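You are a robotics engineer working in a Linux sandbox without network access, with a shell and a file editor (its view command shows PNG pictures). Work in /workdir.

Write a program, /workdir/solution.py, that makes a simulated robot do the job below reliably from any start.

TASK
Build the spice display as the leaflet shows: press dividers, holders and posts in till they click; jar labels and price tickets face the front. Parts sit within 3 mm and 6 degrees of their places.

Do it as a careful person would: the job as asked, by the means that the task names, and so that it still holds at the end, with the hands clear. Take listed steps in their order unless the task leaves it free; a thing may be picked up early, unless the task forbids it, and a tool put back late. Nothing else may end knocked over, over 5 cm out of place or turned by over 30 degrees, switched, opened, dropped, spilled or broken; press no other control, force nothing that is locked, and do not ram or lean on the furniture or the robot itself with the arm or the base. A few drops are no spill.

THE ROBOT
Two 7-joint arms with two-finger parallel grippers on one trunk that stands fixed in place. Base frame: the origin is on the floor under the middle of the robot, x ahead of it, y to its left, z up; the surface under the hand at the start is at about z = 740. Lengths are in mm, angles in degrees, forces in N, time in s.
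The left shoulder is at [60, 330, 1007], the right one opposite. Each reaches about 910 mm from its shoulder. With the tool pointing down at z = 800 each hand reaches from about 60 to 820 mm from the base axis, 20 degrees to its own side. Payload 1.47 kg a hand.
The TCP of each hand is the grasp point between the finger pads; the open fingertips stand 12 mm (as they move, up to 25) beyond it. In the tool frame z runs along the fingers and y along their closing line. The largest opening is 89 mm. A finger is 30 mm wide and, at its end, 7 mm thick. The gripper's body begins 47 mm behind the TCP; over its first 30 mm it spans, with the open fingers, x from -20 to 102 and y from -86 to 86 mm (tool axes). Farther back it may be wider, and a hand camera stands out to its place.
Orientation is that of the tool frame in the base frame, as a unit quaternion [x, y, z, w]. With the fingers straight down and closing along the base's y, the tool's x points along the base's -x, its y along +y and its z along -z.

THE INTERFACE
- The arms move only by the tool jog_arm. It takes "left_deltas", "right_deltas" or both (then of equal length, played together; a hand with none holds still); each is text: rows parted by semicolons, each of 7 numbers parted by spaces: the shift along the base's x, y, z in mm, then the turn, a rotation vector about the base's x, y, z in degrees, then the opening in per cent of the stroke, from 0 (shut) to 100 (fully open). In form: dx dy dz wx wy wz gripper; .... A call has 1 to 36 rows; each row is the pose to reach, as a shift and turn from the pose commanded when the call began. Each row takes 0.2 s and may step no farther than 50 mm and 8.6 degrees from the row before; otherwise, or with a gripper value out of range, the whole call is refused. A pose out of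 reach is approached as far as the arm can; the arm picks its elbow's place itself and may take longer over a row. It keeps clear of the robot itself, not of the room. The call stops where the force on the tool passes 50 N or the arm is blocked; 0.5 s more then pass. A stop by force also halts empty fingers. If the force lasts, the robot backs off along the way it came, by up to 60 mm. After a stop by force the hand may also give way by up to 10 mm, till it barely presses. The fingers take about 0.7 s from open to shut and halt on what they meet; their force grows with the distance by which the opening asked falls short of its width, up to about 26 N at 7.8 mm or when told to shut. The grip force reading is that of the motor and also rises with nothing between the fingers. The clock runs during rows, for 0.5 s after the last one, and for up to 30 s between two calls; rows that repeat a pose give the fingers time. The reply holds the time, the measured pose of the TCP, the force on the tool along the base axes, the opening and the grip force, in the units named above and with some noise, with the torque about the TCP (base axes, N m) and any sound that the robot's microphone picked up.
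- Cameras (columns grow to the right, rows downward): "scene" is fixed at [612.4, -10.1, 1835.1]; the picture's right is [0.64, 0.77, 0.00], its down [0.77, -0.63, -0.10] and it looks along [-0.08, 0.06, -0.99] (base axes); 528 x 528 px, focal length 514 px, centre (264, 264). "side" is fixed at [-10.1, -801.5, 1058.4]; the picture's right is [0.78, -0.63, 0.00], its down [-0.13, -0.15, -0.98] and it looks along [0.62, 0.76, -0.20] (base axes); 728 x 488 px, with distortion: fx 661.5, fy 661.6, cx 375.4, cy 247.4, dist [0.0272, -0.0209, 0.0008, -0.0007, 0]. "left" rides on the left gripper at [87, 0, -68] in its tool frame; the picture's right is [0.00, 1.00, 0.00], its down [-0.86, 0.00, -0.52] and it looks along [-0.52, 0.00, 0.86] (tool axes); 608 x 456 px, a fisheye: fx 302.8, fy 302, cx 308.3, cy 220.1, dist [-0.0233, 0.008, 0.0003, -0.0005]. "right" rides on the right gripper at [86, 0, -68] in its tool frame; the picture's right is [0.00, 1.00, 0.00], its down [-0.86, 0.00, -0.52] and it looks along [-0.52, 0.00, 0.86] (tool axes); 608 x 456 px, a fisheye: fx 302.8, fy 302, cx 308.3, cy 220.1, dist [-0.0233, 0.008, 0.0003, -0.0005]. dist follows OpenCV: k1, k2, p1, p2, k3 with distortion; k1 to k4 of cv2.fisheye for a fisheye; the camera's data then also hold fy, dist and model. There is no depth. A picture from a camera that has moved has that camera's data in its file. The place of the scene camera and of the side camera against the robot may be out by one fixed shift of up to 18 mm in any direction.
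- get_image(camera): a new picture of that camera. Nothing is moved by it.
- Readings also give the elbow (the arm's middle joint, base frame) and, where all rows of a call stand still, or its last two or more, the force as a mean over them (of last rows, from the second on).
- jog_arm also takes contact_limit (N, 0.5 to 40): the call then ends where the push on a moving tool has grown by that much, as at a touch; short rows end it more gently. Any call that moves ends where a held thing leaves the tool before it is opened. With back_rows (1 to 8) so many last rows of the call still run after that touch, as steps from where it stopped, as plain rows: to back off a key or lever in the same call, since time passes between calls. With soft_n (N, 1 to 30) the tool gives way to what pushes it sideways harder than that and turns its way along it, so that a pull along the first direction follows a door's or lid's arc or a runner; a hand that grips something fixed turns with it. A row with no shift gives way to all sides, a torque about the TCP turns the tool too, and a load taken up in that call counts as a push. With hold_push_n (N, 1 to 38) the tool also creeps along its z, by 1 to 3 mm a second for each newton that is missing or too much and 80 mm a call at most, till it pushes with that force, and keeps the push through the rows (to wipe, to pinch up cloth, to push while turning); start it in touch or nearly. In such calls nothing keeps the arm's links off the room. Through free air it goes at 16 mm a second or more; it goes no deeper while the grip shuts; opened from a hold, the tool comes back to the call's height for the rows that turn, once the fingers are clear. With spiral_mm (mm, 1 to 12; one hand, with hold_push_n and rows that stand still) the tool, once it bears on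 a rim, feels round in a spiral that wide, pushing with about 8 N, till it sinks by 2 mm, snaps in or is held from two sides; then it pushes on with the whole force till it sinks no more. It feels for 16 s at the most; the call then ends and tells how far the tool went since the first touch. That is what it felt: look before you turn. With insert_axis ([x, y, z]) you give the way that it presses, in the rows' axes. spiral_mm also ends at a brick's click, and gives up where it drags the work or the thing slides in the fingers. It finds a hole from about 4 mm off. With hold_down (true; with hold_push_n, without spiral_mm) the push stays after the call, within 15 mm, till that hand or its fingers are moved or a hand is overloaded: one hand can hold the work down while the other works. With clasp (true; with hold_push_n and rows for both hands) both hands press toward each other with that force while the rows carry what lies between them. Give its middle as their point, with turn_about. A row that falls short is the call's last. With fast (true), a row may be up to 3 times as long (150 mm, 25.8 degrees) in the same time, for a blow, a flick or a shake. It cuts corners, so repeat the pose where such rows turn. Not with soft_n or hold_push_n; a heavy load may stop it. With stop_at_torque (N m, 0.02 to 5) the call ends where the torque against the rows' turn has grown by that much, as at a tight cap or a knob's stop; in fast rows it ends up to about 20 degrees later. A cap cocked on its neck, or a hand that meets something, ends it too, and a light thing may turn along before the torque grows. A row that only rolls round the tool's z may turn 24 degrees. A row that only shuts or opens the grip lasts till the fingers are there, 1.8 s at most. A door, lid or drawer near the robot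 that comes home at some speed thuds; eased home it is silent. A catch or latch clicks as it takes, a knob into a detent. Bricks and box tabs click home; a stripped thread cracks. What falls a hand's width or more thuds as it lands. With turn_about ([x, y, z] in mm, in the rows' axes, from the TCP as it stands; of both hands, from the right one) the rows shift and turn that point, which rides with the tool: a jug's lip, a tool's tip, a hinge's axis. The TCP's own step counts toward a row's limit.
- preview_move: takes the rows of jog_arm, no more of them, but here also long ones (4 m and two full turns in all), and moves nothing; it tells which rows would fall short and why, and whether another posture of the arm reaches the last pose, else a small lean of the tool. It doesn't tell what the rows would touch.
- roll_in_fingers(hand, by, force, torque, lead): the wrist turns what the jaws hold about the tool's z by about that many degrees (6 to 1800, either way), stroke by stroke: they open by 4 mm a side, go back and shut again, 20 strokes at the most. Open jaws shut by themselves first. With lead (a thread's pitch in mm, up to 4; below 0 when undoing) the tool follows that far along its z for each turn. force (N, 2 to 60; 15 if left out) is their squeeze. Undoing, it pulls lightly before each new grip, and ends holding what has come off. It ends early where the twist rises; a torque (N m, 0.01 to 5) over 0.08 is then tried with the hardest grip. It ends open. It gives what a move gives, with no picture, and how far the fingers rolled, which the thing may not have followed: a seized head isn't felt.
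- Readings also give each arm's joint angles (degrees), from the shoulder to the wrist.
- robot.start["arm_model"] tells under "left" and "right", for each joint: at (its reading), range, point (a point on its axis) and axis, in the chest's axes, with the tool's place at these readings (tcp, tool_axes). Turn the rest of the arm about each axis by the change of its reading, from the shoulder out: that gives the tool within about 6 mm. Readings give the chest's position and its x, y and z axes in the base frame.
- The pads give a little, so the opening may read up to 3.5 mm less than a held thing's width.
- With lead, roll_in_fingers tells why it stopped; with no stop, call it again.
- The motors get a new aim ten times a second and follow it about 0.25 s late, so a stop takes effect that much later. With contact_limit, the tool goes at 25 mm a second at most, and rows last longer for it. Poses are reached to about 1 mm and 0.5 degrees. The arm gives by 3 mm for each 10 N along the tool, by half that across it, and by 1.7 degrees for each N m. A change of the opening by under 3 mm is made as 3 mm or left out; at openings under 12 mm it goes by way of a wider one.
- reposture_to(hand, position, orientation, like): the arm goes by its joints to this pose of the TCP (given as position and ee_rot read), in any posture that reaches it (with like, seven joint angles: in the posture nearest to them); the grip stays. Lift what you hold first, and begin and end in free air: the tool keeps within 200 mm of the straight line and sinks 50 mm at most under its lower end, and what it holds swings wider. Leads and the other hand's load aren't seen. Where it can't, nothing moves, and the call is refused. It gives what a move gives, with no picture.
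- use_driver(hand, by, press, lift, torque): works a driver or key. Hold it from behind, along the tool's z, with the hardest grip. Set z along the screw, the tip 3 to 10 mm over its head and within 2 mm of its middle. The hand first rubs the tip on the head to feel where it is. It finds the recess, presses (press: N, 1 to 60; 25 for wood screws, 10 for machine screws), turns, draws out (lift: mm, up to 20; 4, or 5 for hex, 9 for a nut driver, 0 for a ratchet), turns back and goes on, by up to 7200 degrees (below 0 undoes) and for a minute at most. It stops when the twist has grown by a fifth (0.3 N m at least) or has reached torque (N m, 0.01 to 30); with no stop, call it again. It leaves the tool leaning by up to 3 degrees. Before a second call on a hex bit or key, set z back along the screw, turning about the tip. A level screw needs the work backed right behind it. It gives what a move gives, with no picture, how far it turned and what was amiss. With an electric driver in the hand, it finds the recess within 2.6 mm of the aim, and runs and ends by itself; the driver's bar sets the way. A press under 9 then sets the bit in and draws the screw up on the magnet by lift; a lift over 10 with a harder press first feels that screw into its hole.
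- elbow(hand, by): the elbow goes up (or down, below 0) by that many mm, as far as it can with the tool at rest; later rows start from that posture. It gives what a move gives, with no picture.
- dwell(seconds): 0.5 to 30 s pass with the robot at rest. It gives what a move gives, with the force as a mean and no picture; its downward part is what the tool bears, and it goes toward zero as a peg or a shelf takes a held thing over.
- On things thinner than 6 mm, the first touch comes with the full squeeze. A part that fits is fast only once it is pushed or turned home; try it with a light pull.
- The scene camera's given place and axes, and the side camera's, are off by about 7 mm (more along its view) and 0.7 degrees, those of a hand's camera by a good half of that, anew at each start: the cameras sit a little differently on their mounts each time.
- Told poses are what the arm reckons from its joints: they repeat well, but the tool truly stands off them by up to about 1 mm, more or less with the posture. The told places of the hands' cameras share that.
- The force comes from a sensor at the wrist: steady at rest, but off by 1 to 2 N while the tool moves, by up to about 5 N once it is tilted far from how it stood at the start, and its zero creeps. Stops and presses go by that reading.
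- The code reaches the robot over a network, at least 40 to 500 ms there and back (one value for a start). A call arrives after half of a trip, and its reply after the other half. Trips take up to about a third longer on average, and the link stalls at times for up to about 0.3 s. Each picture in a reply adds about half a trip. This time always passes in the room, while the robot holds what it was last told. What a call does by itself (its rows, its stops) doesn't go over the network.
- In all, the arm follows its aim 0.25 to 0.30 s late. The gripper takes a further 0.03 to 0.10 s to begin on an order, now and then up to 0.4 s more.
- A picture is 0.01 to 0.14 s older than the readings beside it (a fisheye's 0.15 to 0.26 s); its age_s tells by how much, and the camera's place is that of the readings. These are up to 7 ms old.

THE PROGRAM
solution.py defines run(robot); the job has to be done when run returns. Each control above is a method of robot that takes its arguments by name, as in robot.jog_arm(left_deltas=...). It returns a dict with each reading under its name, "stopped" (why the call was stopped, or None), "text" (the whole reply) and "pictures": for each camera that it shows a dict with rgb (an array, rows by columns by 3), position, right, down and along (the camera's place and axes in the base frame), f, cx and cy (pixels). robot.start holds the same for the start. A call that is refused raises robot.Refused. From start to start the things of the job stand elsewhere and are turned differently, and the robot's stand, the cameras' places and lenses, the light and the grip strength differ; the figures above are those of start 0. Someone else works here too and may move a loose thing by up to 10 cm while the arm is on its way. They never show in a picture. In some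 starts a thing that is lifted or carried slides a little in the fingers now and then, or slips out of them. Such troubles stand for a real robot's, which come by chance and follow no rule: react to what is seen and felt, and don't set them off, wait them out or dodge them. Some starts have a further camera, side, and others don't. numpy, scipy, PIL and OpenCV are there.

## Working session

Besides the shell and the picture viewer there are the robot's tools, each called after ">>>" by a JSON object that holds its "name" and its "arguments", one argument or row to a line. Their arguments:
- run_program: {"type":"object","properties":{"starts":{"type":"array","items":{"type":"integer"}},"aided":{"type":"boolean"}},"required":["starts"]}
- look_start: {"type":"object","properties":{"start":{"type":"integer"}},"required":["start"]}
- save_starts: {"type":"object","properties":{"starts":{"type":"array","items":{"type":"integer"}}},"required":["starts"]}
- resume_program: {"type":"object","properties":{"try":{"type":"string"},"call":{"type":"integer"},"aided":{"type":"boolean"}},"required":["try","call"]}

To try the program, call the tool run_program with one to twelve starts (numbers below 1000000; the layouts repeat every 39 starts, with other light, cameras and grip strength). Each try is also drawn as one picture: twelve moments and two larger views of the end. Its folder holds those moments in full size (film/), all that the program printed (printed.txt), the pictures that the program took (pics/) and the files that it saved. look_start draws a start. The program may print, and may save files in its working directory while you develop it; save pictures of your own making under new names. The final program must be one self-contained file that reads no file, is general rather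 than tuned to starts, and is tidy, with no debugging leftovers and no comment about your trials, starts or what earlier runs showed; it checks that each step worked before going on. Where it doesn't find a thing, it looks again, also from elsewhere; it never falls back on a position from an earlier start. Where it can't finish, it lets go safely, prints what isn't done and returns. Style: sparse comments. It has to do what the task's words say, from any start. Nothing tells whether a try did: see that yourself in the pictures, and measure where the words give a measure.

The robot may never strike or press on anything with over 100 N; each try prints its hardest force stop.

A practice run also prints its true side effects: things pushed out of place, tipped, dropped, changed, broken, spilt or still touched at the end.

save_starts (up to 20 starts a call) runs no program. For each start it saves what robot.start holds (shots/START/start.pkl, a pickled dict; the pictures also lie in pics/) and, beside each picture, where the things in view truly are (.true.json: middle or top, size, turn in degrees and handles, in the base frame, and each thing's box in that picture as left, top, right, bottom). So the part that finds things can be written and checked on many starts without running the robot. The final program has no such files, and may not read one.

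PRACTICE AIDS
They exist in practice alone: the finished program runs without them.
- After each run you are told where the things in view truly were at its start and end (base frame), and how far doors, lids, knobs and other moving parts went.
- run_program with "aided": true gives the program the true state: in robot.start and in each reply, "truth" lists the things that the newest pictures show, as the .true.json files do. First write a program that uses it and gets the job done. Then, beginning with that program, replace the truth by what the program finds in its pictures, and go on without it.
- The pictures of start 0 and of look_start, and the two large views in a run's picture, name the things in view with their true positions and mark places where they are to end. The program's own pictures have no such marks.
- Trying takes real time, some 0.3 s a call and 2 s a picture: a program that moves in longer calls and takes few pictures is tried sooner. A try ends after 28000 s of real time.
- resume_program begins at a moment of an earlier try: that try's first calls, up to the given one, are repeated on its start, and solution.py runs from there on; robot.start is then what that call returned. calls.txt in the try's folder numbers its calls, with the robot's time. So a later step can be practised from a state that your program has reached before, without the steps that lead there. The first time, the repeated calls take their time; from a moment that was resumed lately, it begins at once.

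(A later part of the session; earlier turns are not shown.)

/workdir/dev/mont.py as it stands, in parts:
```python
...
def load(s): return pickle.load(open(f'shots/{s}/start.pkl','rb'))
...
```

View /workdir/view/a.png

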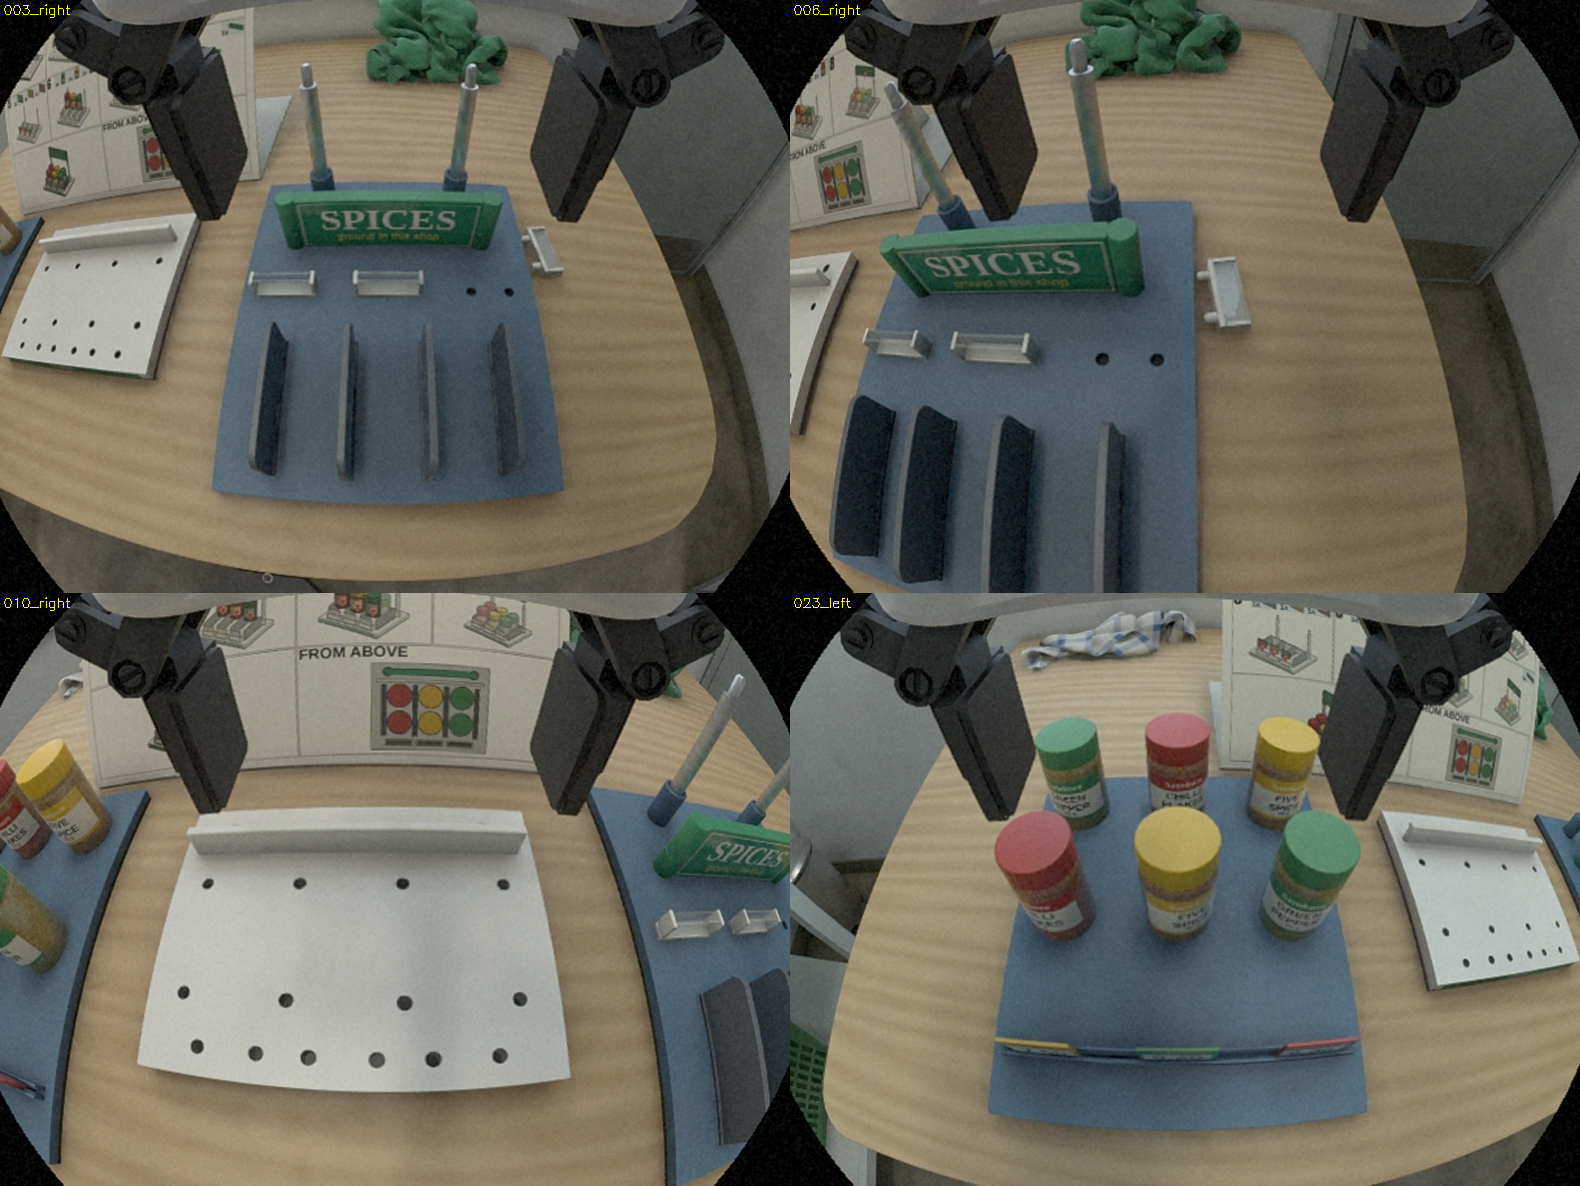

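View /workdir/view/b.png

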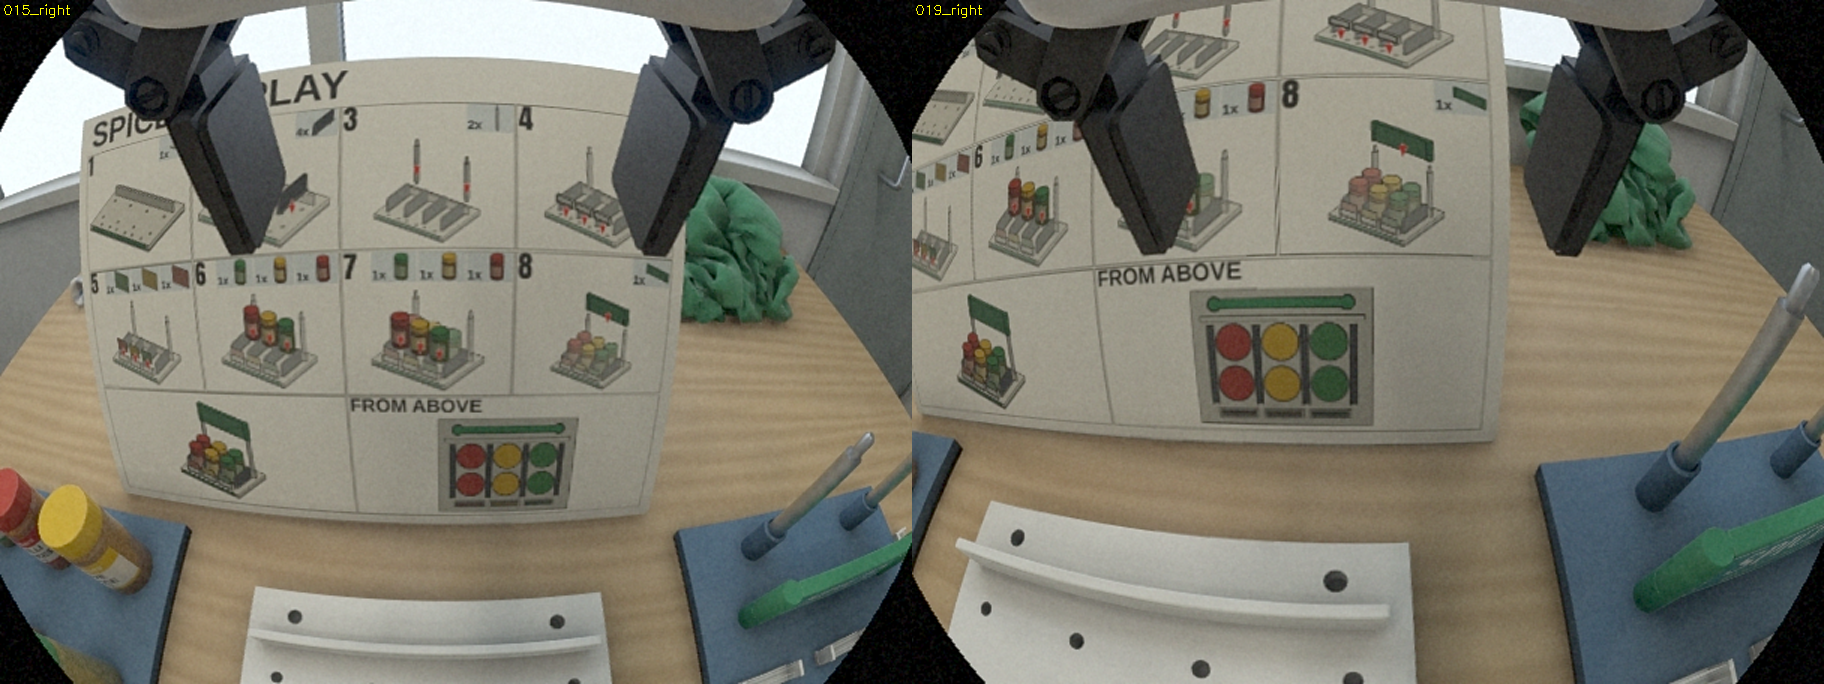

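```bash
cd /workdir; cat > dev/rb.py <<'E'
import numpy as np, os, sys, pickle
from scipy.spatial.transform import Rotation as Rot
DOWN=np.array([[-1,0,0],[0,1,0],[0,0,-1.]])
def RZ(a): return Rot.from_euler('z',a,degrees=True).as_matrix()
def RY(a): return Rot.from_euler('y',a,degrees=True).as_matrix()
def RX(a): return Rot.from_euler('x',a,degrees=True).as_matrix()
def T(yaw=0,pitch=0,roll=0): return RZ(yaw)@RY(-pitch)@RX(roll)@DOWN
class B:
    def __init__(s,robot): s.r=robot; s.last=robot.start; s.g={'left':100,'right':100}; s.shots=[]
    def pose(s,h): return np.array(s.last[h+'_position']),Rot.from_quat(s.last[h+'_ee_rot']).as_matrix()
    def go(s,h,p,R=None,g=None,step=40,hold=2,**k):
        p0,R0=s.pose(h); d=np.array(p)-p0
        w=np.zeros(3) if R is None else Rot.from_matrix(R@R0.T).as_rotvec(degrees=True)
        if g is not None: s.g[h]=g
        n=int(max(1,np.ceil(np.linalg.norm(d)/step),np.ceil(np.linalg.norm(w)/8)))
        rows=[list(d*i/n)+list(w*i/n)+[s.g[h]] for i in list(range(1,n+1))+[n]*hold]
        s.last=s.r.jog_arm(**{h+'_deltas':';'.join(' '.join('%.2f'%v for v in r) for r in rows)},**k)
        L=s.last
        print(h,np.round(p,1),'->',L[h+'_position'],L['stopped'],L['t'],'F',L[h+'_contact_force'],'gap',L[h+'_finger_gap'],L[h+'_finger_force'],[l for l in L['text'].split('\n') if 'sound' in l or 'click' in l])
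        return s.last
    def snap(s,c,tag=''):
        r=s.r.get_image(camera=c); s.shots.append(dict(cam=c,tag=tag,pic=r['pictures'][c],last={k:v for k,v in s.last.items() if k!='pictures'}))
        pickle.dump(s.shots,open('shots.pkl','wb')); return r
E
cat > solution.py <<'E'
import sys; sys.path.insert(0,'/workdir/dev')
from rb import *
def run(robot):
    b=B(robot); h='right'
    b.go('left',[350,450,1050],DOWN)
    for p,R in [([560,10,880],T()),([580,-30,840],T()),([560,50,830],T(0,-10)),([520,10,950],T(0,-20)),([560,10,900],T(-45)),([560,10,860],T(-90)),([560,10,900],T(-135)),([550,10,850],T(-180)),([520,10,900],T(-180,-25)),([560,10,950],T(-90)),([560,10,950],T(0)),([560,0,860],T(40)),([500,10,830],T(0,25))]:
        r=b.go(h,p,R); print(r[h+'_joint angles'],r['text'].split('\n')[-3]); b.snap(h,'base')
    b.go(h,[500,-100,950],T())
    for p,R in [([480,-290,950],T(0,-20)),([480,-290,850],T(0)),([565,-250,830],T(0,10)),([565,-330,830],T(0,-5)),([590,-420,800],T(0)),([590,-420,950],T(0)),([590,-420,950],T(-90)),([470,-330,850],T(-90,20)),([470,-330,950],T(-90)),([560,-290,960],T(-180)),([560,-290,950],T(-180,-25))]:
        r=b.go(h,p,R); b.snap(h,'parts')
    print(robot.preview_move(right_deltas='150 500 -150 0 0 0 100')['text'])
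    print(robot.preview_move(right_deltas='0 100 -100 0 0 0 100;0 200 -100 0 0 0 100'))
E
```

```text
(no output)
```

>>> {"name": "run_program", "arguments": {
  "starts": [0]
}}

```text
start 0: the program ran to its end; ended at 81 s after 52 calls; force stops 0; side effects: none; picture: runs/004_start0/film.png
truly, at the start (base frame, mm): header sign middle [614.0, -290.0, 779.0], turned -90.0 degrees; red price ticket middle [448.0, 230.0, 770.0], turned -90.0 degrees; chilli flake jar middle [648.0, 310.0, 794.0], turned -76.0 degrees; chilli flake jar middle [548.0, 390.0, 794.0], turned -112.0 degrees; yellow price ticket middle [448.0, 390.0, 770.0], turned -90.0 degrees; five spice jar middle [648.0, 230.0, 794.0], turned -82.0 degrees; five spice jar middle [548.0, 310.0, 794.0], turned -65.0 degrees; green price ticket middle [448.0, 310.0, 770.0], turned -90.0 degrees; green pepper jar middle [648.0, 390.0, 794.0], turned -100.0 degrees; green pepper jar middle [548.0, 230.0, 794.0], turned -107.0 degrees; lane divider middle [468.0, -212.0, 768.0], turned -90.0 degrees; lane divider middle [468.0, -264.0, 768.0], turned -90.0 degrees; lane divider middle [468.0, -316.0, 768.0], turned -90.0 degrees; lane divider middle [468.0, -368.0, 768.0], turned -90.0 degrees; ticket holder middle [563.0, -208.0, 758.0], turned -90.0 degrees; ticket holder middle [563.0, -290.0, 758.0], turned -90.0 degrees
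truly, at the end (base frame, mm): header sign middle [614.0, -290.0, 779.0], turned -90.0 degrees; red price ticket middle [448.0, 230.0, 770.0], turned -90.0 degrees; chilli flake jar middle [648.0, 310.0, 794.0], turned -76.0 degrees; chilli flake jar middle [548.0, 390.0, 794.0], turned -112.0 degrees; yellow price ticket middle [448.0, 390.0, 770.0], turned -90.0 degrees; five spice jar middle [648.0, 230.0, 794.0], turned -82.0 degrees; five spice jar middle [548.0, 310.0, 794.0], turned -65.0 degrees; green price ticket middle [448.0, 310.0, 770.0], turned -90.0 degrees; green pepper jar middle [648.0, 390.0, 794.0], turned -100.0 degrees; green pepper jar middle [548.0, 230.0, 794.0], turned -107.0 degrees; lane divider middle [468.0, -212.0, 768.0], turned -90.0 degrees; lane divider middle [468.0, -264.0, 768.0], turned -90.0 degrees; lane divider middle [468.0, -316.0, 768.0], turned -90.0 degrees; lane divider middle [468.0, -368.0, 768.0], turned -90.0 degrees; ticket holder middle [563.0, -208.0, 758.0], turned -90.0 degrees; ticket holder middle [563.0, -290.0, 758.0], turned -90.0 degrees
.1, 0.4] gap 88.8 0.0 []
[83.4, 57.4, -71.1, 90.3, 56.1, 74.2, 3.5] right joints allow a turn about the tool's z of: [170.0, -200.0]
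right [520  10 900] -> [520.1, 10.1, 899.9] None 29.1 F [0.2, -0.5, -0.4] gap 88.8 0.2 []
[112.4, 58.1, -85.1, 115.6, 61.2, 48.1, 2.9] right joints allow a turn about the tool's z of: [170.0, -230.0]
right [560  10 950] -> [559.7, 9.5, 949.9] None 33.4 F [0.2, 0.1, 0.2] gap 88.8 0.0 []
[77.2, 43.4, -63.9, 81.7, 38.8, 78.4, -77.7] right joints allow a turn about the tool's z of: [260.0, -110.0]
right [560  10 950] -> [560.2, 10.8, 949.3] None 37.8 F [0.5, 0.0, 0.1] gap 88.8 0.0 []
[68.6, 36.1, -48.2, 81.6, 27.0, 74.5, -161.4] right joints allow a turn about the tool's z of: [350.0, -20.0]
right [560   0 860] -> [560.3, -0.3, 860.4] None 40.9 F [0.4, 0.1, 0.1] gap 88.8 0.1 []
[10.1, 34.1, 28.9, 92.3, -18.2, 58.4, -175.6] right joints allow a turn about the tool's z of: [360.0, -20.0]
right [500  10 830] -> [499.5, 10.4, 830.0] None 44.0 F [0.5, -0.6, 0.1] gap 88.8 0.0 []
[30.4, 19.0, 9.8, 122.8, -46.5, 25.8, -100.5] right joints allow a turn about the tool's z of: [350.0, -80.0]
right [ 500 -100  950] -> [499.8, -100.1, 950.5] None 46.9 F [0.6, -0.2, -0.1] gap 88.8 0.1 []
right [ 480 -290  950] -> [480.4, -290.7, 950.1] None 49.3 F [0.2, 0.2, 0.1] gap 88.8 0.2 []
right [ 480 -290  850] -> [480.0, -289.8, 849.4] None 51.9 F [0.5, -0.1, 0.1] gap 88.8 0.1 []
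right [ 565 -250  830] -> [565.2, -250.2, 829.9] None 54.5 F [0.2, -0.2, 0.2] gap 88.8 0.1 []
right [ 565 -330  830] -> [565.2, -329.8, 830.5] None 57.1 F [0.5, -0.1, 0.4] gap 88.8 0.0 []
right [ 590 -420  800] -> [589.6, -419.6, 800.0] None 59.6 F [0.2, 0.0, 0.4] gap 88.8 0.1 []
right [ 590 -420  950] -> [589.5, -420.2, 949.5] None 62.4 F [0.2, -0.1, -0.1] gap 88.8 0.0 []
right [ 590 -420  950] -> [590.3, -419.7, 950.4] None 66.7 F [0.2, 0.0, 0.1] gap 88.8 0.0 []
right [ 470 -330  850] -> [469.6, -329.9, 849.6] None 69.6 F [0.4, -0.2, 0.0] gap 88.8 0.0 []
right [ 470 -330  950] -> [470.4, -329.9, 950.5] None 72.2 F [-0.1, -0.1, 0.5] gap 88.8 0.1 []
right [ 560 -290  960] -> [560.6, -290.4, 959.5] None 76.5 F [0.1, -0.1, -0.1] gap 88.8 0.0 []
right [ 560 -290  950] -> [559.9, -290.2, 950.0] None 79.3 F [0.4, -0.2, -0.5] gap 88.8 0.1 []
right hand would fall short: row 1 (row 1: the arm is stretched; short by 56.0 mm and 0.0 degrees; no clear posture reaches the last pose from here)
{'stopped': None, 'text': 'every row is in reach', 'every row is in reach': '', 'pictures': {}}
```

```bash
cd /workdir; head -28 runs/004_start0/printed.txt | cut -c1-130; cat > dev/cam.py <<'E'
import numpy as np, pickle, cv2
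from scipy.spatial.transform import Rotation as Rot
class Cam:
    def __init__(s,pic,corr=None):
        s.rgb=pic['rgb']; s.p=np.array(pic['position'],float)
        R=np.array([pic['right'],pic['down'],pic['along']],float).T
        u,_,vt=np.linalg.svd(R); s.R=u@vt
        if corr is not None:
            s.p=s.p+s.R@corr[:3]; s.R=s.R@Rot.from_rotvec(corr[3:6]).as_matrix()
        s.f=np.array([pic['f'],pic.get('fy',pic['f'])]); s.c=np.array([pic['cx'],pic['cy']]); s.k=np.array(pic.get('dist',[0]*5),float); s.model=pic.get('model')
    def proj(s,P):
        q=(np.asarray(P,float)-s.p)@s.R
        if s.model=='fisheye':
            r=np.hypot(q[...,0],q[...,1])+1e-9; t=np.arctan2(r,q[...,2]); t2=t*t
            k=s.k; td=t*(1+t2*(k[0]+t2*(k[1]+t2*(k[2]+t2*k[3]))))
            xy=q[...,:2]*(td/r)[...,None]
        else:
            xy=q[...,:2]/q[...,2:]
            if s.model=='radial':
                k=s.k; x,y=xy[...,0],xy[...,1]; r2=x*x+y*y; g=1+r2*(k[0]+r2*(k[1]+r2*k[4]))
                xy=np.stack([x*g+2*k[2]*x*y+k[3]*(r2+2*x*x),y*g+k[2]*(r2+2*y*y)+2*k[3]*x*y],-1)
        return xy*s.f+s.c
    def ray(s,uv):
        xy=(np.asarray(uv,float)-s.c)/s.f
        if s.model=='fisheye':
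            td=np.hypot(xy[...,0],xy[...,1])+1e-9; t=td.copy(); k=s.k
            for _ in range(6): t2=t*t; t=td/(1+t2*(k[0]+t2*(k[1]+t2*(k[2]+t2*k[3]))))
            d=np.concatenate([xy*(np.sin(t)/td)[...,None],np.cos(t)[...,None]],-1)
        else:
            d=np.concatenate([xy,np.ones_like(xy[...,:1])],-1); d/=np.linalg.norm(d,axis=-1,keepdims=True)
        return d@s.R.T
    def onz(s,uv,z):
        d=s.ray(uv); return s.p+d*((z-s.p[2])/d[...,2])[...,None]
    def plane(s,o,a,b,w,h,res):
        # image of the plane o + a*u + b*v, centred at o
        u=(np.arange(int(w/res))+.5)*res-w/2; v=(np.arange(int(h/res))+.5)*res-h/2
        P=np.asarray(o,float)+u[None,:,None]*np.asarray(a,float)+v[:,None,None]*np.asarray(b,float)
        m=s.proj(P).astype(np.float32)
        return cv2.remap(s.rgb,m[...,0],m[...,1],cv2.INTER_CUBIC)
def shots(run): return pickle.load(open(f'/workdir/runs/{run}/shots.pkl','rb'))
def sheet(ims,out,cols=3,gam=0.7,labels=None):
    from PIL import Image
    H=max(i.shape[0] for i in ims); W=max(i.shape[1] for i in ims)
    ims=[cv2.copyMakeBorder((255*(i/255.)**gam).astype(np.uint8),0,H-i.shape[0],0,W-i.shape[1],0) for i in ims]
    for k,i in enumerate(ims): cv2.putText(i,str(labels[k] if labels else k),(3,14),0,0.45,(255,255,0),1)
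    cols=min(cols,len(ims))
    while len(ims)%cols: ims.append(np.zeros_like(ims[0]))
    Image.fromarray(np.vstack([np.hstack(ims[i:i+cols]) for i in range(0,len(ims),cols)])).save('/workdir/view/'+out+'.png')
E
python3 -c "
import sys; sys.path.insert(0,'dev')
from cam import *
S=shots('004_start0'); print(len(S))
sheet([S[i]['pic']['rgb'][::-1,::-1] for i in (12,7,15,16,17,20)],'a',3,labels=(12,7,15,16,17,20))
"
```

```text
left [ 350  450 1050] -> [350.4, 450.1, 1050.1] None 3.0 F [0.1, 0.1, 0.0] gap 88.8 0.0 []
right [560  10 880] -> [559.6, 10.0, 879.6] None 5.9 F [0.3, 0.1, -0.3] gap 88.8 0.0 []
[70.1, 40.3, -48.0, 88.5, 31.8, 65.6, -164.5] right joints allow a turn about the tool's z of: [350.0, -20.0]
right [580 -30 840] -> [580.1, -30.7, 840.2] None 8.4 F [0.3, 0.3, -0.2] gap 88.8 0.1 []
[65.3, 42.0, -45.7, 92.1, 33.4, 60.3, -170.1] right joints allow a turn about the tool's z of: [360.0, -20.0]
right [560  50 830] -> [560.2, 50.5, 830.6] None 11.0 F [0.1, 0.0, 0.1] gap 88.8 0.1 []
[58.3, 53.0, -38.6, 68.8, 35.7, 78.3, -161.4] right joints allow a turn about the tool's z of: [340.0, -20.0]
right [520  10 950] -> [519.7, 9.9, 949.8] None 13.7 F [0.4, 0.0, 0.2] gap 88.8 0.1 []
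[55.2, 42.4, -39.4, 65.8, 32.4, 98.9, -160.8] right joints allow a turn about the tool's z of: [350.0, -20.0]
right [560  10 900] -> [559.8, 10.3, 899.9] None 17.1 F [0.2, -0.4, 0.2] gap 88.8 0.1 []
[73.5, 41.7, -54.2, 86.7, 35.0, 69.6, -121.2] right joints allow a turn about the tool's z of: [310.0, -60.0]
right [560  10 860] -> [560.0, 9.6, 860.0] None 20.1 F [0.2, -0.3, 0.0] gap 88.8 0.1 []
[77.2, 48.8, -59.9, 89.1, 44.5, 68.2, -81.6] right joints allow a turn about the tool's z of: [260.0, -110.0]
right [560  10 900] -> [560.4, 10.4, 899.2] None 23.3 F [0.3, -0.1, 0.1] gap 88.8 0.0 []
[79.4, 50.3, -67.3, 85.3, 47.2, 75.9, -36.9] right joints allow a turn about the tool's z of: [220.0, -150.0]
right [550  10 850] -> [550.2, 9.5, 850.9] None 26.4 F [0.2, 0.1, 0.4] gap 88.8 0.0 []
[83.4, 57.4, -71.1, 90.3, 56.1, 74.2, 3.5] right joints allow a turn about the tool's z of: [170.0, -200.0]
right [520  10 900] -> [520.1, 10.1, 899.9] None 29.1 F [0.2, -0.5, -0.4] gap 88.8 0.2 []
[112.4, 58.1, -85.1, 115.6, 61.2, 48.1, 2.9] right joints allow a turn about the tool's z of: [170.0, -230.0]
right [560  10 950] -> [559.7, 9.5, 949.9] None 33.4 F [0.2, 0.1, 0.2] gap 88.8 0.0 []
[77.2, 43.4, -63.9, 81.7, 38.8, 78.4, -77.7] right joints allow a turn about the tool's z of: [260.0, -110.0]
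right [560  10 950] -> [560.2, 10.8, 949.3] None 37.8 F [0.5, 0.0, 0.1] gap 88.8 0.0 []
[68.6, 36.1, -48.2, 81.6, 27.0, 74.5, -161.4] right joints allow a turn about the tool's z of: [350.0, -20.0]
right [560   0 860] -> [560.3, -0.3, 860.4] None 40.9 F [0.4, 0.1, 0.1] gap 88.8 0.1 []
[10.1, 34.1, 28.9, 92.3, -18.2, 58.4, -175.6] right joints allow a turn about the tool's z of: [360.0, -20.0]
right [500  10 830] -> [499.5, 10.4, 830.0] None 44.0 F [0.5, -0.6, 0.1] gap 88.8 0.0 []
[30.4, 19.0, 9.8, 122.8, -46.5, 25.8, -100.5] right joints allow a turn about the tool's z of: [350.0, -80.0]
right [ 500 -100  950] -> [499.8, -100.1, 950.5] None 46.9 F [0.6, -0.2, -0.1] gap 88.8 0.1 []
24
```

View /workdir/view/a.png

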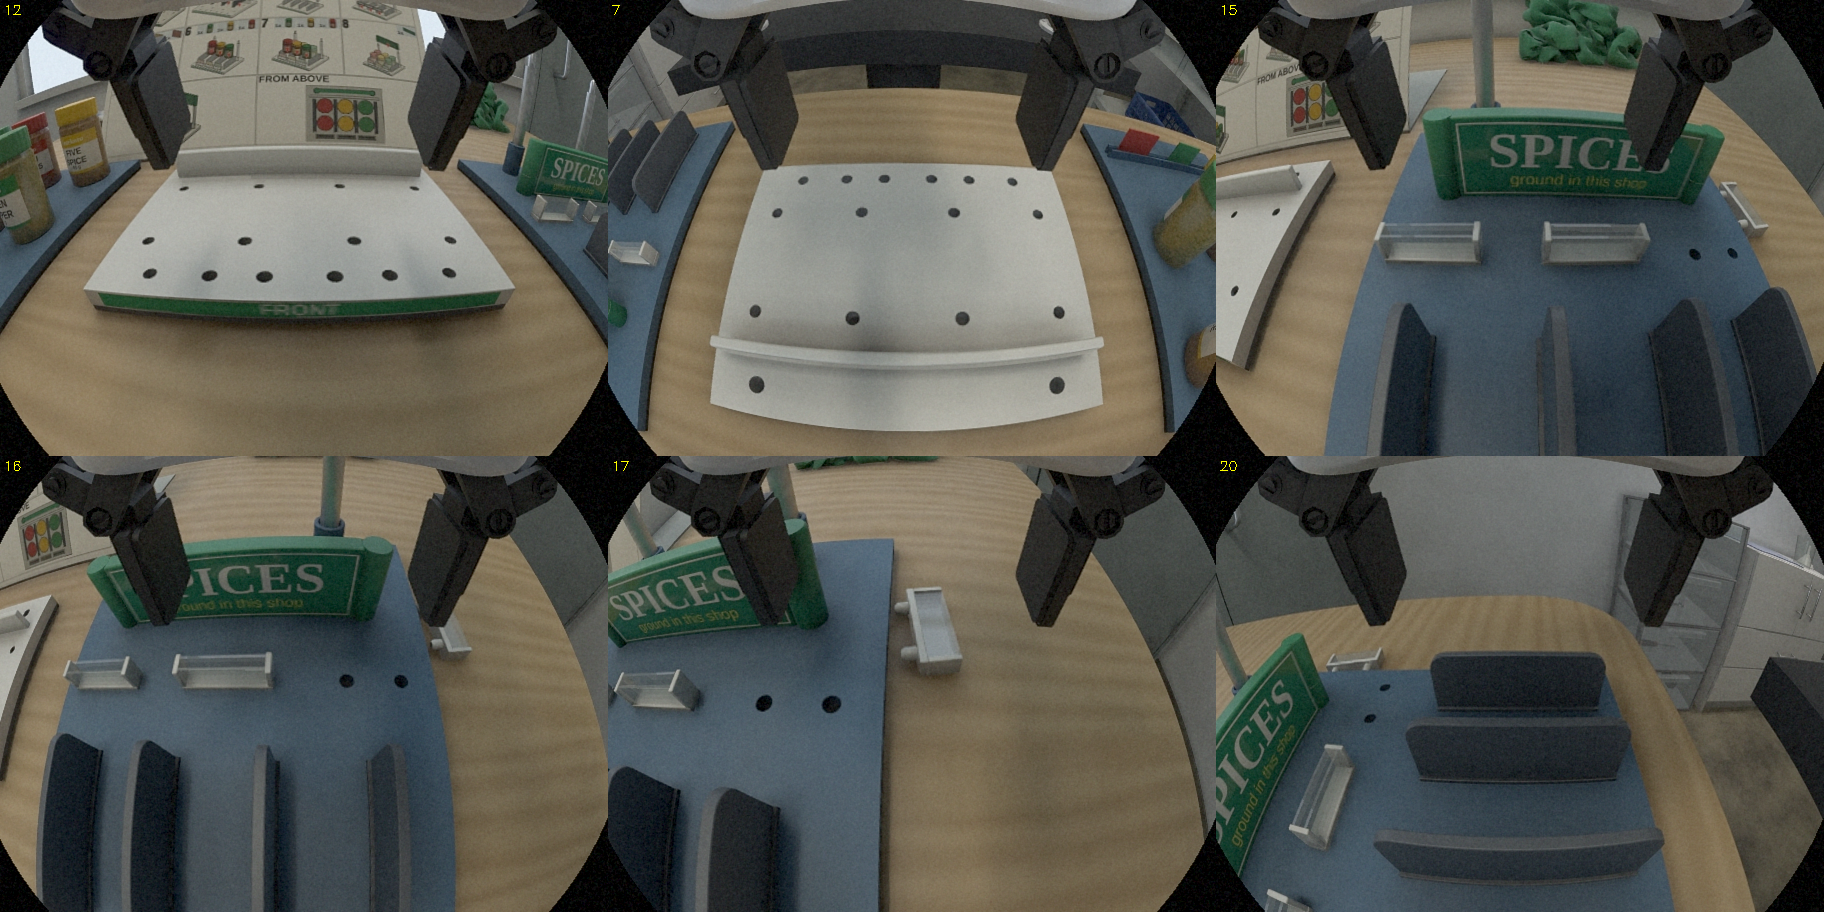

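```bash
cd /workdir; cat > dev/ba1.py <<'E'
import sys; sys.path.insert(0,'dev')
from cam import *
from scipy.optimize import least_squares
from scipy import ndimage as ni
S=shots('004_start0')[:13]
def blobs(rgb):
    g=rgb.astype(np.float32).mean(2)
    bg=cv2.morphologyEx(cv2.GaussianBlur(g,(0,0),1),cv2.MORPH_CLOSE,cv2.getStructuringElement(cv2.MORPH_ELLIPSE,(25,25)))
    r=cv2.GaussianBlur(g,(0,0),.7)/np.maximum(bg,1)
    l,n=ni.label((r<0.65)&(bg>90)); out=[]
    for i,sl in enumerate(ni.find_objects(l)):
        m=l[sl]==i+1
        if 8<m.sum()<400 and m.mean()>.55:
            y,x=np.nonzero(m); out.append((x.mean()+sl[1].start,y.mean()+sl[0].start,m.sum()))
    return np.array(out)
B=[blobs(s['pic']['rgb']) for s in S]
c=Cam(S[7]['pic']); P=c.onz(B[7][:,:2],756); k=(abs(P[:,1]-10)<95)&(abs(P[:,0]-565)<85); P=P[k]; P=P[np.lexsort((P[:,1],np.round(P[:,0]/10)))]
print(np.round(P,1),len(P))
corr=np.zeros(6)
for it in range(4):
    obs=[]
    for s,b in zip(S,B):
        c=Cam(s['pic'],corr); uv=c.proj(P); o=[]
        for j,u in enumerate(uv):
            d=np.linalg.norm(b[:,:2]-u,axis=1)
            if d.min()<[14,6,3,2][it]: o.append((j,*b[d.argmin()]))
        obs.append(np.array(o).reshape(-1,4))
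    def res(x):
        Q=np.c_[x[7:].reshape(-1,2),np.full(len(P),x[6])]
        return np.concatenate([(Cam(s['pic'],x[:6]).proj(Q[o[:,0].astype(int)])-o[:,1:3]).ravel() for s,o in zip(S,obs)])
    r=least_squares(res,np.r_[corr,P[0,2],P[:,:2].ravel()],loss='soft_l1'); corr=r.x[:6]; P=np.c_[r.x[7:].reshape(-1,2),np.full(len(P),r.x[6])]
    print([len(o) for o in obs],np.std(r.fun),corr[:3].round(2),np.degrees(corr[3:]).round(2))
print(P.round(2))
for s,o in zip(S,obs):
    c=Cam(s['pic'],corr); e=c.onz(o[:,1:3],P[0,2])-P[o[:,0].astype(int)]; print(e.mean(0).round(2),e.std(0).round(2))
np.save('dev/corr0.npy',corr)
sheet([Cam(S[i]['pic'],corr).plane([565,10,P[0,2]],[0,-1,0],[-1,0,0],230,200,.25) for i in (7,8)],'a',2)
E
python3 dev/ba1.py
```

```text
[[491.  -65.3 756. ]
 [490.8 -31.3 756. ]
 [491.2  -3.8 756. ]
 [491.3  30.  756. ]
 [491.4  57.6 756. ]
 [491.7  91.2 756. ]
 [520.5 -79.  756. ]
 [520.8 -17.5 756. ]
 [521.   43.7 756. ]
 [521.3 104.7 756. ]
 [592.6 -78.7 756. ]
 [591.8 -18.1 756. ]
 [592.9  43.4 756. ]
 [593.1 104.2 756. ]
 [622.   64.1 756. ]
 [636.7 -71.3 756. ]
 [637.   96.5 756. ]] 17
[14, 13, 6, 16, 16, 16, 16, 17, 16, 16, 16, 14, 8] 0.26825911806440145 [ 0.02 -1.59  6.47] [ 0.46  0.01 -0.24]
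[14, 14, 13, 16, 16, 16, 16, 17, 16, 16, 16, 14, 14] 0.26324519248622535 [ 0.04 -1.54  6.45] [ 0.47  0.01 -0.27]
[14, 14, 13, 16, 16, 16, 16, 17, 16, 16, 16, 14, 14] 0.26324519248622535 [ 0.04 -1.54  6.45] [ 0.47  0.01 -0.27]
[14, 14, 13, 16, 16, 15, 16, 17, 16, 16, 16, 14, 14] 0.23857978701097193 [ 0.02 -1.54  6.45] [ 0.47  0.01 -0.27]
[[498.46 -61.02 757.57]
 [498.41 -29.05 757.57]
 [498.34  -3.09 757.57]
 [498.32  28.84 757.57]
 [498.29  54.82 757.57]
 [498.23  86.78 757.57]
 [526.42 -73.93 757.57]
 [526.34 -16.03 757.57]
 [526.26  41.89 757.57]
 [526.15  99.83 757.57]
 [594.35 -73.88 757.57]
 [594.13 -16.01 757.57]
 [594.26  41.99 757.57]
 [594.15  99.92 757.57]
 [621.76  61.88 757.57]
 [636.49 -66.78 757.57]
 [636.25  92.96 757.57]]
[ 0.02 -0.25  0.  ] [0.05 0.07 0.  ]
[-0.05  0.07  0.  ] [0.05 0.09 0.  ]
[-0.08  0.09  0.  ] [0.07 0.13 0.  ]
[0.14 0.04 0.  ] [0.39 0.13 0.  ]
[ 0.06 -0.12  0.  ] [0.5 0.1 0. ]
[ 0.17 -0.07  0.  ] [0.11 0.06 0.  ]
[-0.02  0.14  0.  ] [0.12 0.12 0.  ]
[ 0.05 -0.04  0.  ] [0.25 0.1  0.  ]
[ 0.05 -0.02  0.  ] [0.14 0.08 0.  ]
[-0.07  0.18  0.  ] [0.12 0.16 0.  ]
[0.04 0.02 0.  ] [0.34 0.08 0.  ]
[0.09 0.28 0.  ] [0.1  0.07 0.  ]
[-0.02 -0.1   0.  ] [0.16 0.05 0.  ]
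```

```bash
cd /workdir; cat > dev/m1.py <<'E'
import sys; sys.path.insert(0,'dev')
from cam import *
corr=np.load('dev/corr0.npy'); S=shots('004_start0')
C=[Cam(s['pic'],corr) for s in S]
def grid(im,w,h,res,step=10):
    im=im.copy()
    for u in np.arange(-(w//2//step)*step,w/2,step):
        x=int(round((u+w/2)/res-.5)); im[:6,x]=255; im[-6:,x]=255; im[::8,x]=(255,255,0)
        if u%(2*step)==0: cv2.putText(im,'%d'%u,(x-10,im.shape[0]-10),0,.35,(255,255,255),1)
    for v in np.arange(-(h//2//step)*step,h/2,step):
        y=int(round((v+h/2)/res-.5)); im[y,:6]=255; im[y,::8]=(255,255,0)
        if v%(2*step)==0: cv2.putText(im,'%d'%-v,(8,y+4),0,.35,(255,255,255),1)
    return im
def pl(c,o,a,b,w,h,res,step=10): return grid(c.plane(o,a,b,w,h,res),w,h,res,step)
if __name__=='__main__':
    sheet([pl(C[7],[560.3,12.9,757.6],[0,-1,0],[-1,0,0],230,210,.3),pl(C[5],[560.3,12.9,757.6],[0,-1,0],[-1,0,0],230,210,.3)],'a',2)
E
python3 dev/m1.py
```

```text
(no output)
```

View /workdir/view/a.png

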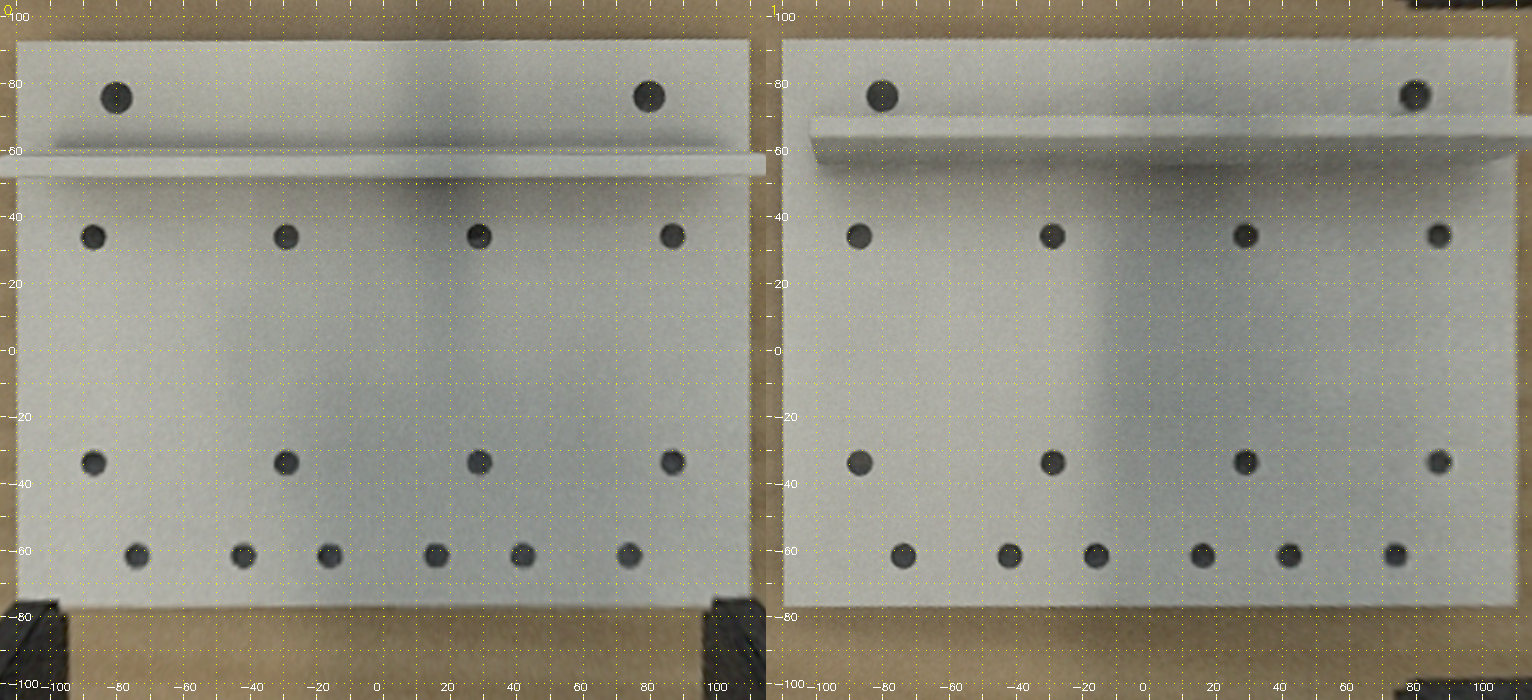

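```bash
cd /workdir; sed -i 's/        print(h,np.round(p,1)/        log(h,np.round(p,1)/' dev/rb.py; cat >> dev/rb.py <<'E'
def log(*a):
    with open('log.txt','a') as f: print(*a,file=f)
E
cat > solution.py <<'E'
import sys; sys.path.insert(0,'/workdir/dev')
from rb import *
def run(robot):
    b=B(robot); h='left'
    b.go('right',[350,-400,1050],DOWN)
    for p,R in [([560,10,880],T()),([560,10,950],T(-90)),([560,10,860],T(-90)),([560,10,950],T(-180)),([550,10,860],T(-180)),([540,10,900],T(-180,-25)),([540,10,950],T(-180)),([540,10,950],T(-90)),([540,10,950],T(0))]:
        r=b.go(h,p,R); b.snap(h,'base')
    for p,R in [([660,0,900],T(-10,20)),([710,-10,880],T(-10,20)),([725,-30,850],T(-10,25)),([700,-10,900],T(-10,20))]:
        r=b.go(h,p,R); b.snap(h,'leaf')
    b.go(h,[450,200,950],T())
    for p,R in [([440,310,830],T(0,25)),([440,240,830],T(0,25)),([530,310,900],T(0,20)),([450,310,950],T(0)),([450,310,950],T(-90)),([450,310,850],T(-90))]:
        r=b.go(h,p,R); b.snap(h,'jars')
    b.go(h,[450,310,1000],T(-90))
    b.go(h,[420,130,1030],T(-90,59))
    for yaw,g in [(0,100),(0,0),(-90,0),(-90,15),(-90,55),(-90,100)]:
        b.go('right',[420,-120,920],T(yaw),g=g,hold=6); b.snap(h,'grip'); b.snap('right','own')
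E
```

```text
(no output)
```

>>> {"name": "run_program", "arguments": {
  "starts": [0]
}}

```text
start 0: the program ran to its end; ended at 81 s after 60 calls; force stops 0; side effects: none; picture: runs/005_start0/film.png
truly, at the start (base frame, mm): header sign middle [614.0, -290.0, 779.0], turned -90.0 degrees; red price ticket middle [448.0, 230.0, 770.0], turned -90.0 degrees; chilli flake jar middle [648.0, 310.0, 794.0], turned -76.0 degrees; chilli flake jar middle [548.0, 390.0, 794.0], turned -112.0 degrees; yellow price ticket middle [448.0, 390.0, 770.0], turned -90.0 degrees; five spice jar middle [648.0, 230.0, 794.0], turned -82.0 degrees; five spice jar middle [548.0, 310.0, 794.0], turned -65.0 degrees; green price ticket middle [448.0, 310.0, 770.0], turned -90.0 degrees; green pepper jar middle [648.0, 390.0, 794.0], turned -100.0 degrees; green pepper jar middle [548.0, 230.0, 794.0], turned -107.0 degrees; lane divider middle [468.0, -212.0, 768.0], turned -90.0 degrees; lane divider middle [468.0, -264.0, 768.0], turned -90.0 degrees; lane divider middle [468.0, -316.0, 768.0], turned -90.0 degrees; lane divider middle [468.0, -368.0, 768.0], turned -90.0 degrees; ticket holder middle [563.0, -208.0, 758.0], turned -90.0 degrees; ticket holder middle [563.0, -290.0, 758.0], turned -90.0 degrees
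truly, at the end (base frame, mm): header sign middle [614.0, -290.0, 779.0], turned -90.0 degrees; red price ticket middle [448.0, 230.0, 770.0], turned -90.0 degrees; chilli flake jar middle [648.0, 310.0, 794.0], turned -76.0 degrees; chilli flake jar middle [548.0, 390.0, 794.0], turned -112.0 degrees; yellow price ticket middle [448.0, 390.0, 770.0], turned -90.0 degrees; five spice jar middle [648.0, 230.0, 794.0], turned -82.0 degrees; five spice jar middle [548.0, 310.0, 794.0], turned -65.0 degrees; green price ticket middle [448.0, 310.0, 770.0], turned -90.0 degrees; green pepper jar middle [648.0, 390.0, 794.0], turned -100.0 degrees; green pepper jar middle [548.0, 230.0, 794.0], turned -107.0 degrees; lane divider middle [468.0, -212.0, 768.0], turned -90.0 degrees; lane divider middle [468.0, -264.0, 768.0], turned -90.0 degrees; lane divider middle [468.0, -316.0, 768.0], turned -90.0 degrees; lane divider middle [468.0, -368.0, 768.0], turned -90.0 degrees; ticket holder middle [563.0, -208.0, 758.0], turned -90.0 degrees; ticket holder middle [563.0, -290.0, 758.0], turned -90.0 degrees
```

```bash
cd /workdir; cat > dev/ba2.py <<'E'
import sys; sys.path.insert(0,'dev')
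from cam import *
from scipy.optimize import least_squares
from scipy import ndimage as ni
H=np.array([(-70,y) for y in (-74,-42,-16,16,42,74)]+[(x,y) for x in (-42,26) for y in (-87,-29,29,87)]+[(68,-80),(68,80)],float)
def blobs(rgb):
    g=rgb.astype(np.float32).mean(2)
    bg=cv2.morphologyEx(cv2.GaussianBlur(g,(0,0),1),cv2.MORPH_CLOSE,cv2.getStructuringElement(cv2.MORPH_ELLIPSE,(25,25)))
    r=cv2.GaussianBlur(g,(0,0),.7)/np.maximum(bg,1)
    l,n=ni.label((r<0.65)&(bg>90)); out=[]
    for i,sl in enumerate(ni.find_objects(l)):
        m=l[sl]==i+1
        if 8<m.sum()<400 and m.mean()>.55:
            y,x=np.nonzero(m); out.append((x.mean()+sl[1].start,y.mean()+sl[0].start,m.sum()))
    return np.array(out)
def calib(S,b0):
    B=[blobs(s['pic']['rgb']) for s in S]
    def holes(b): c,s=np.cos(b[3]),np.sin(b[3]); return np.c_[H@np.array([[c,s],[-s,c]])+b[:2],np.full(16,b[2])]
    x=np.r_[np.zeros(6),b0]
    for it in range(4):
        obs=[]
        for s,b in zip(S,B):
            uv=Cam(s['pic'],x[:6]).proj(holes(x[6:])); o=[]
            for j,u in enumerate(uv):
                d=np.linalg.norm(b[:,:2]-u,axis=1)
                if d.min()<[14,6,3,1.5][it]: o.append((j,*b[d.argmin()]))
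            obs.append(np.array(o).reshape(-1,4))
        res=lambda x:np.concatenate([(Cam(s['pic'],x[:6]).proj(holes(x[6:])[o[:,0].astype(int)])-o[:,1:3]).ravel() for s,o in zip(S,obs)])
        r=least_squares(res,x,loss='soft_l1'); x=r.x
    print([len(o) for o in obs],np.std(r.fun).round(3),x[:3].round(2),np.degrees(x[3:6]).round(2),x[6:9].round(2),np.degrees(x[9]).round(2))
    return x
if __name__=='__main__':
    x=calib(shots('004_start0')[:13],[568,13,758,0]); np.save('dev/corr0.npy',x[:6])
    x=calib(shots('005_start0')[:9],[568,13,758,0]); np.save('dev/corr0L.npy',x[:6])
    S=shots('005_start0')
    sheet([S[i]['pic']['rgb'][::-1,::-1] for i in (11,13,15,19,23,29)],'a',3)
E
python3 dev/ba2.py; grep -v None runs/005_start0/log.txt; sed -n 11,14p runs/005_start0/log.txt; tail -7 runs/005_start0/log.txt
```

```text
[14, 14, 13, 16, 15, 15, 16, 15, 16, 16, 16, 14, 14] 0.223 [ 0.03 -1.5   6.27] [ 0.47  0.01 -0.27] [568.29  12.99 757.57] 0.08
[14, 16, 16, 16, 16, 16, 16, 16, 14] 0.111 [ -2.78  43.   -65.11] [ 0.17  0.73 -1.45] [568.05  11.41 841.91] 1.79
left [660   0 900] -> [660.3, -0.2, 900.2] None 27.2 F [-1.4, 0.1, -0.1] gap 88.8 0.1 []
left [710 -10 880] -> [709.9, -10.3, 879.8] None 29.5 F [-1.2, 0.2, 0.0] gap 88.8 0.0 []
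left [725 -30 850] -> [724.7, -29.5, 850.0] None 31.6 F [-1.5, 0.3, -0.2] gap 88.8 0.0 []
left [700 -10 900] -> [700.5, -10.3, 900.3] None 34.0 F [-1.2, 0.3, -0.2] gap 88.8 0.0 []
left [ 420  130 1030] -> [445.1, 297.5, 955.9] None 56.1 F [-0.3, 0.3, 0.2] gap 88.8 0.0 []
right [ 420 -120  920] -> [420.3, -120.4, 920.1] None 59.9 F [0.1, 0.0, 0.4] gap 88.8 0.1 []
right [ 420 -120  920] -> [420.0, -119.9, 920.1] None 63.5 F [0.5, 0.1, 0.2] gap 0.0 17.0 []
right [ 420 -120  920] -> [419.7, -119.3, 919.9] None 69.3 F [0.3, 0.1, 0.1] gap 0.0 17.5 []
right [ 420 -120  920] -> [420.5, -120.2, 919.8] None 72.9 F [0.2, 0.2, 0.2] gap 12.7 0.0 []
right [ 420 -120  920] -> [419.6, -120.1, 920.0] None 76.5 F [0.3, -0.1, 0.1] gap 48.7 0.0 []
right [ 420 -120  920] -> [419.5, -120.2, 920.0] None 80.1 F [0.2, -0.1, 0.2] gap 88.8 0.1 []
```

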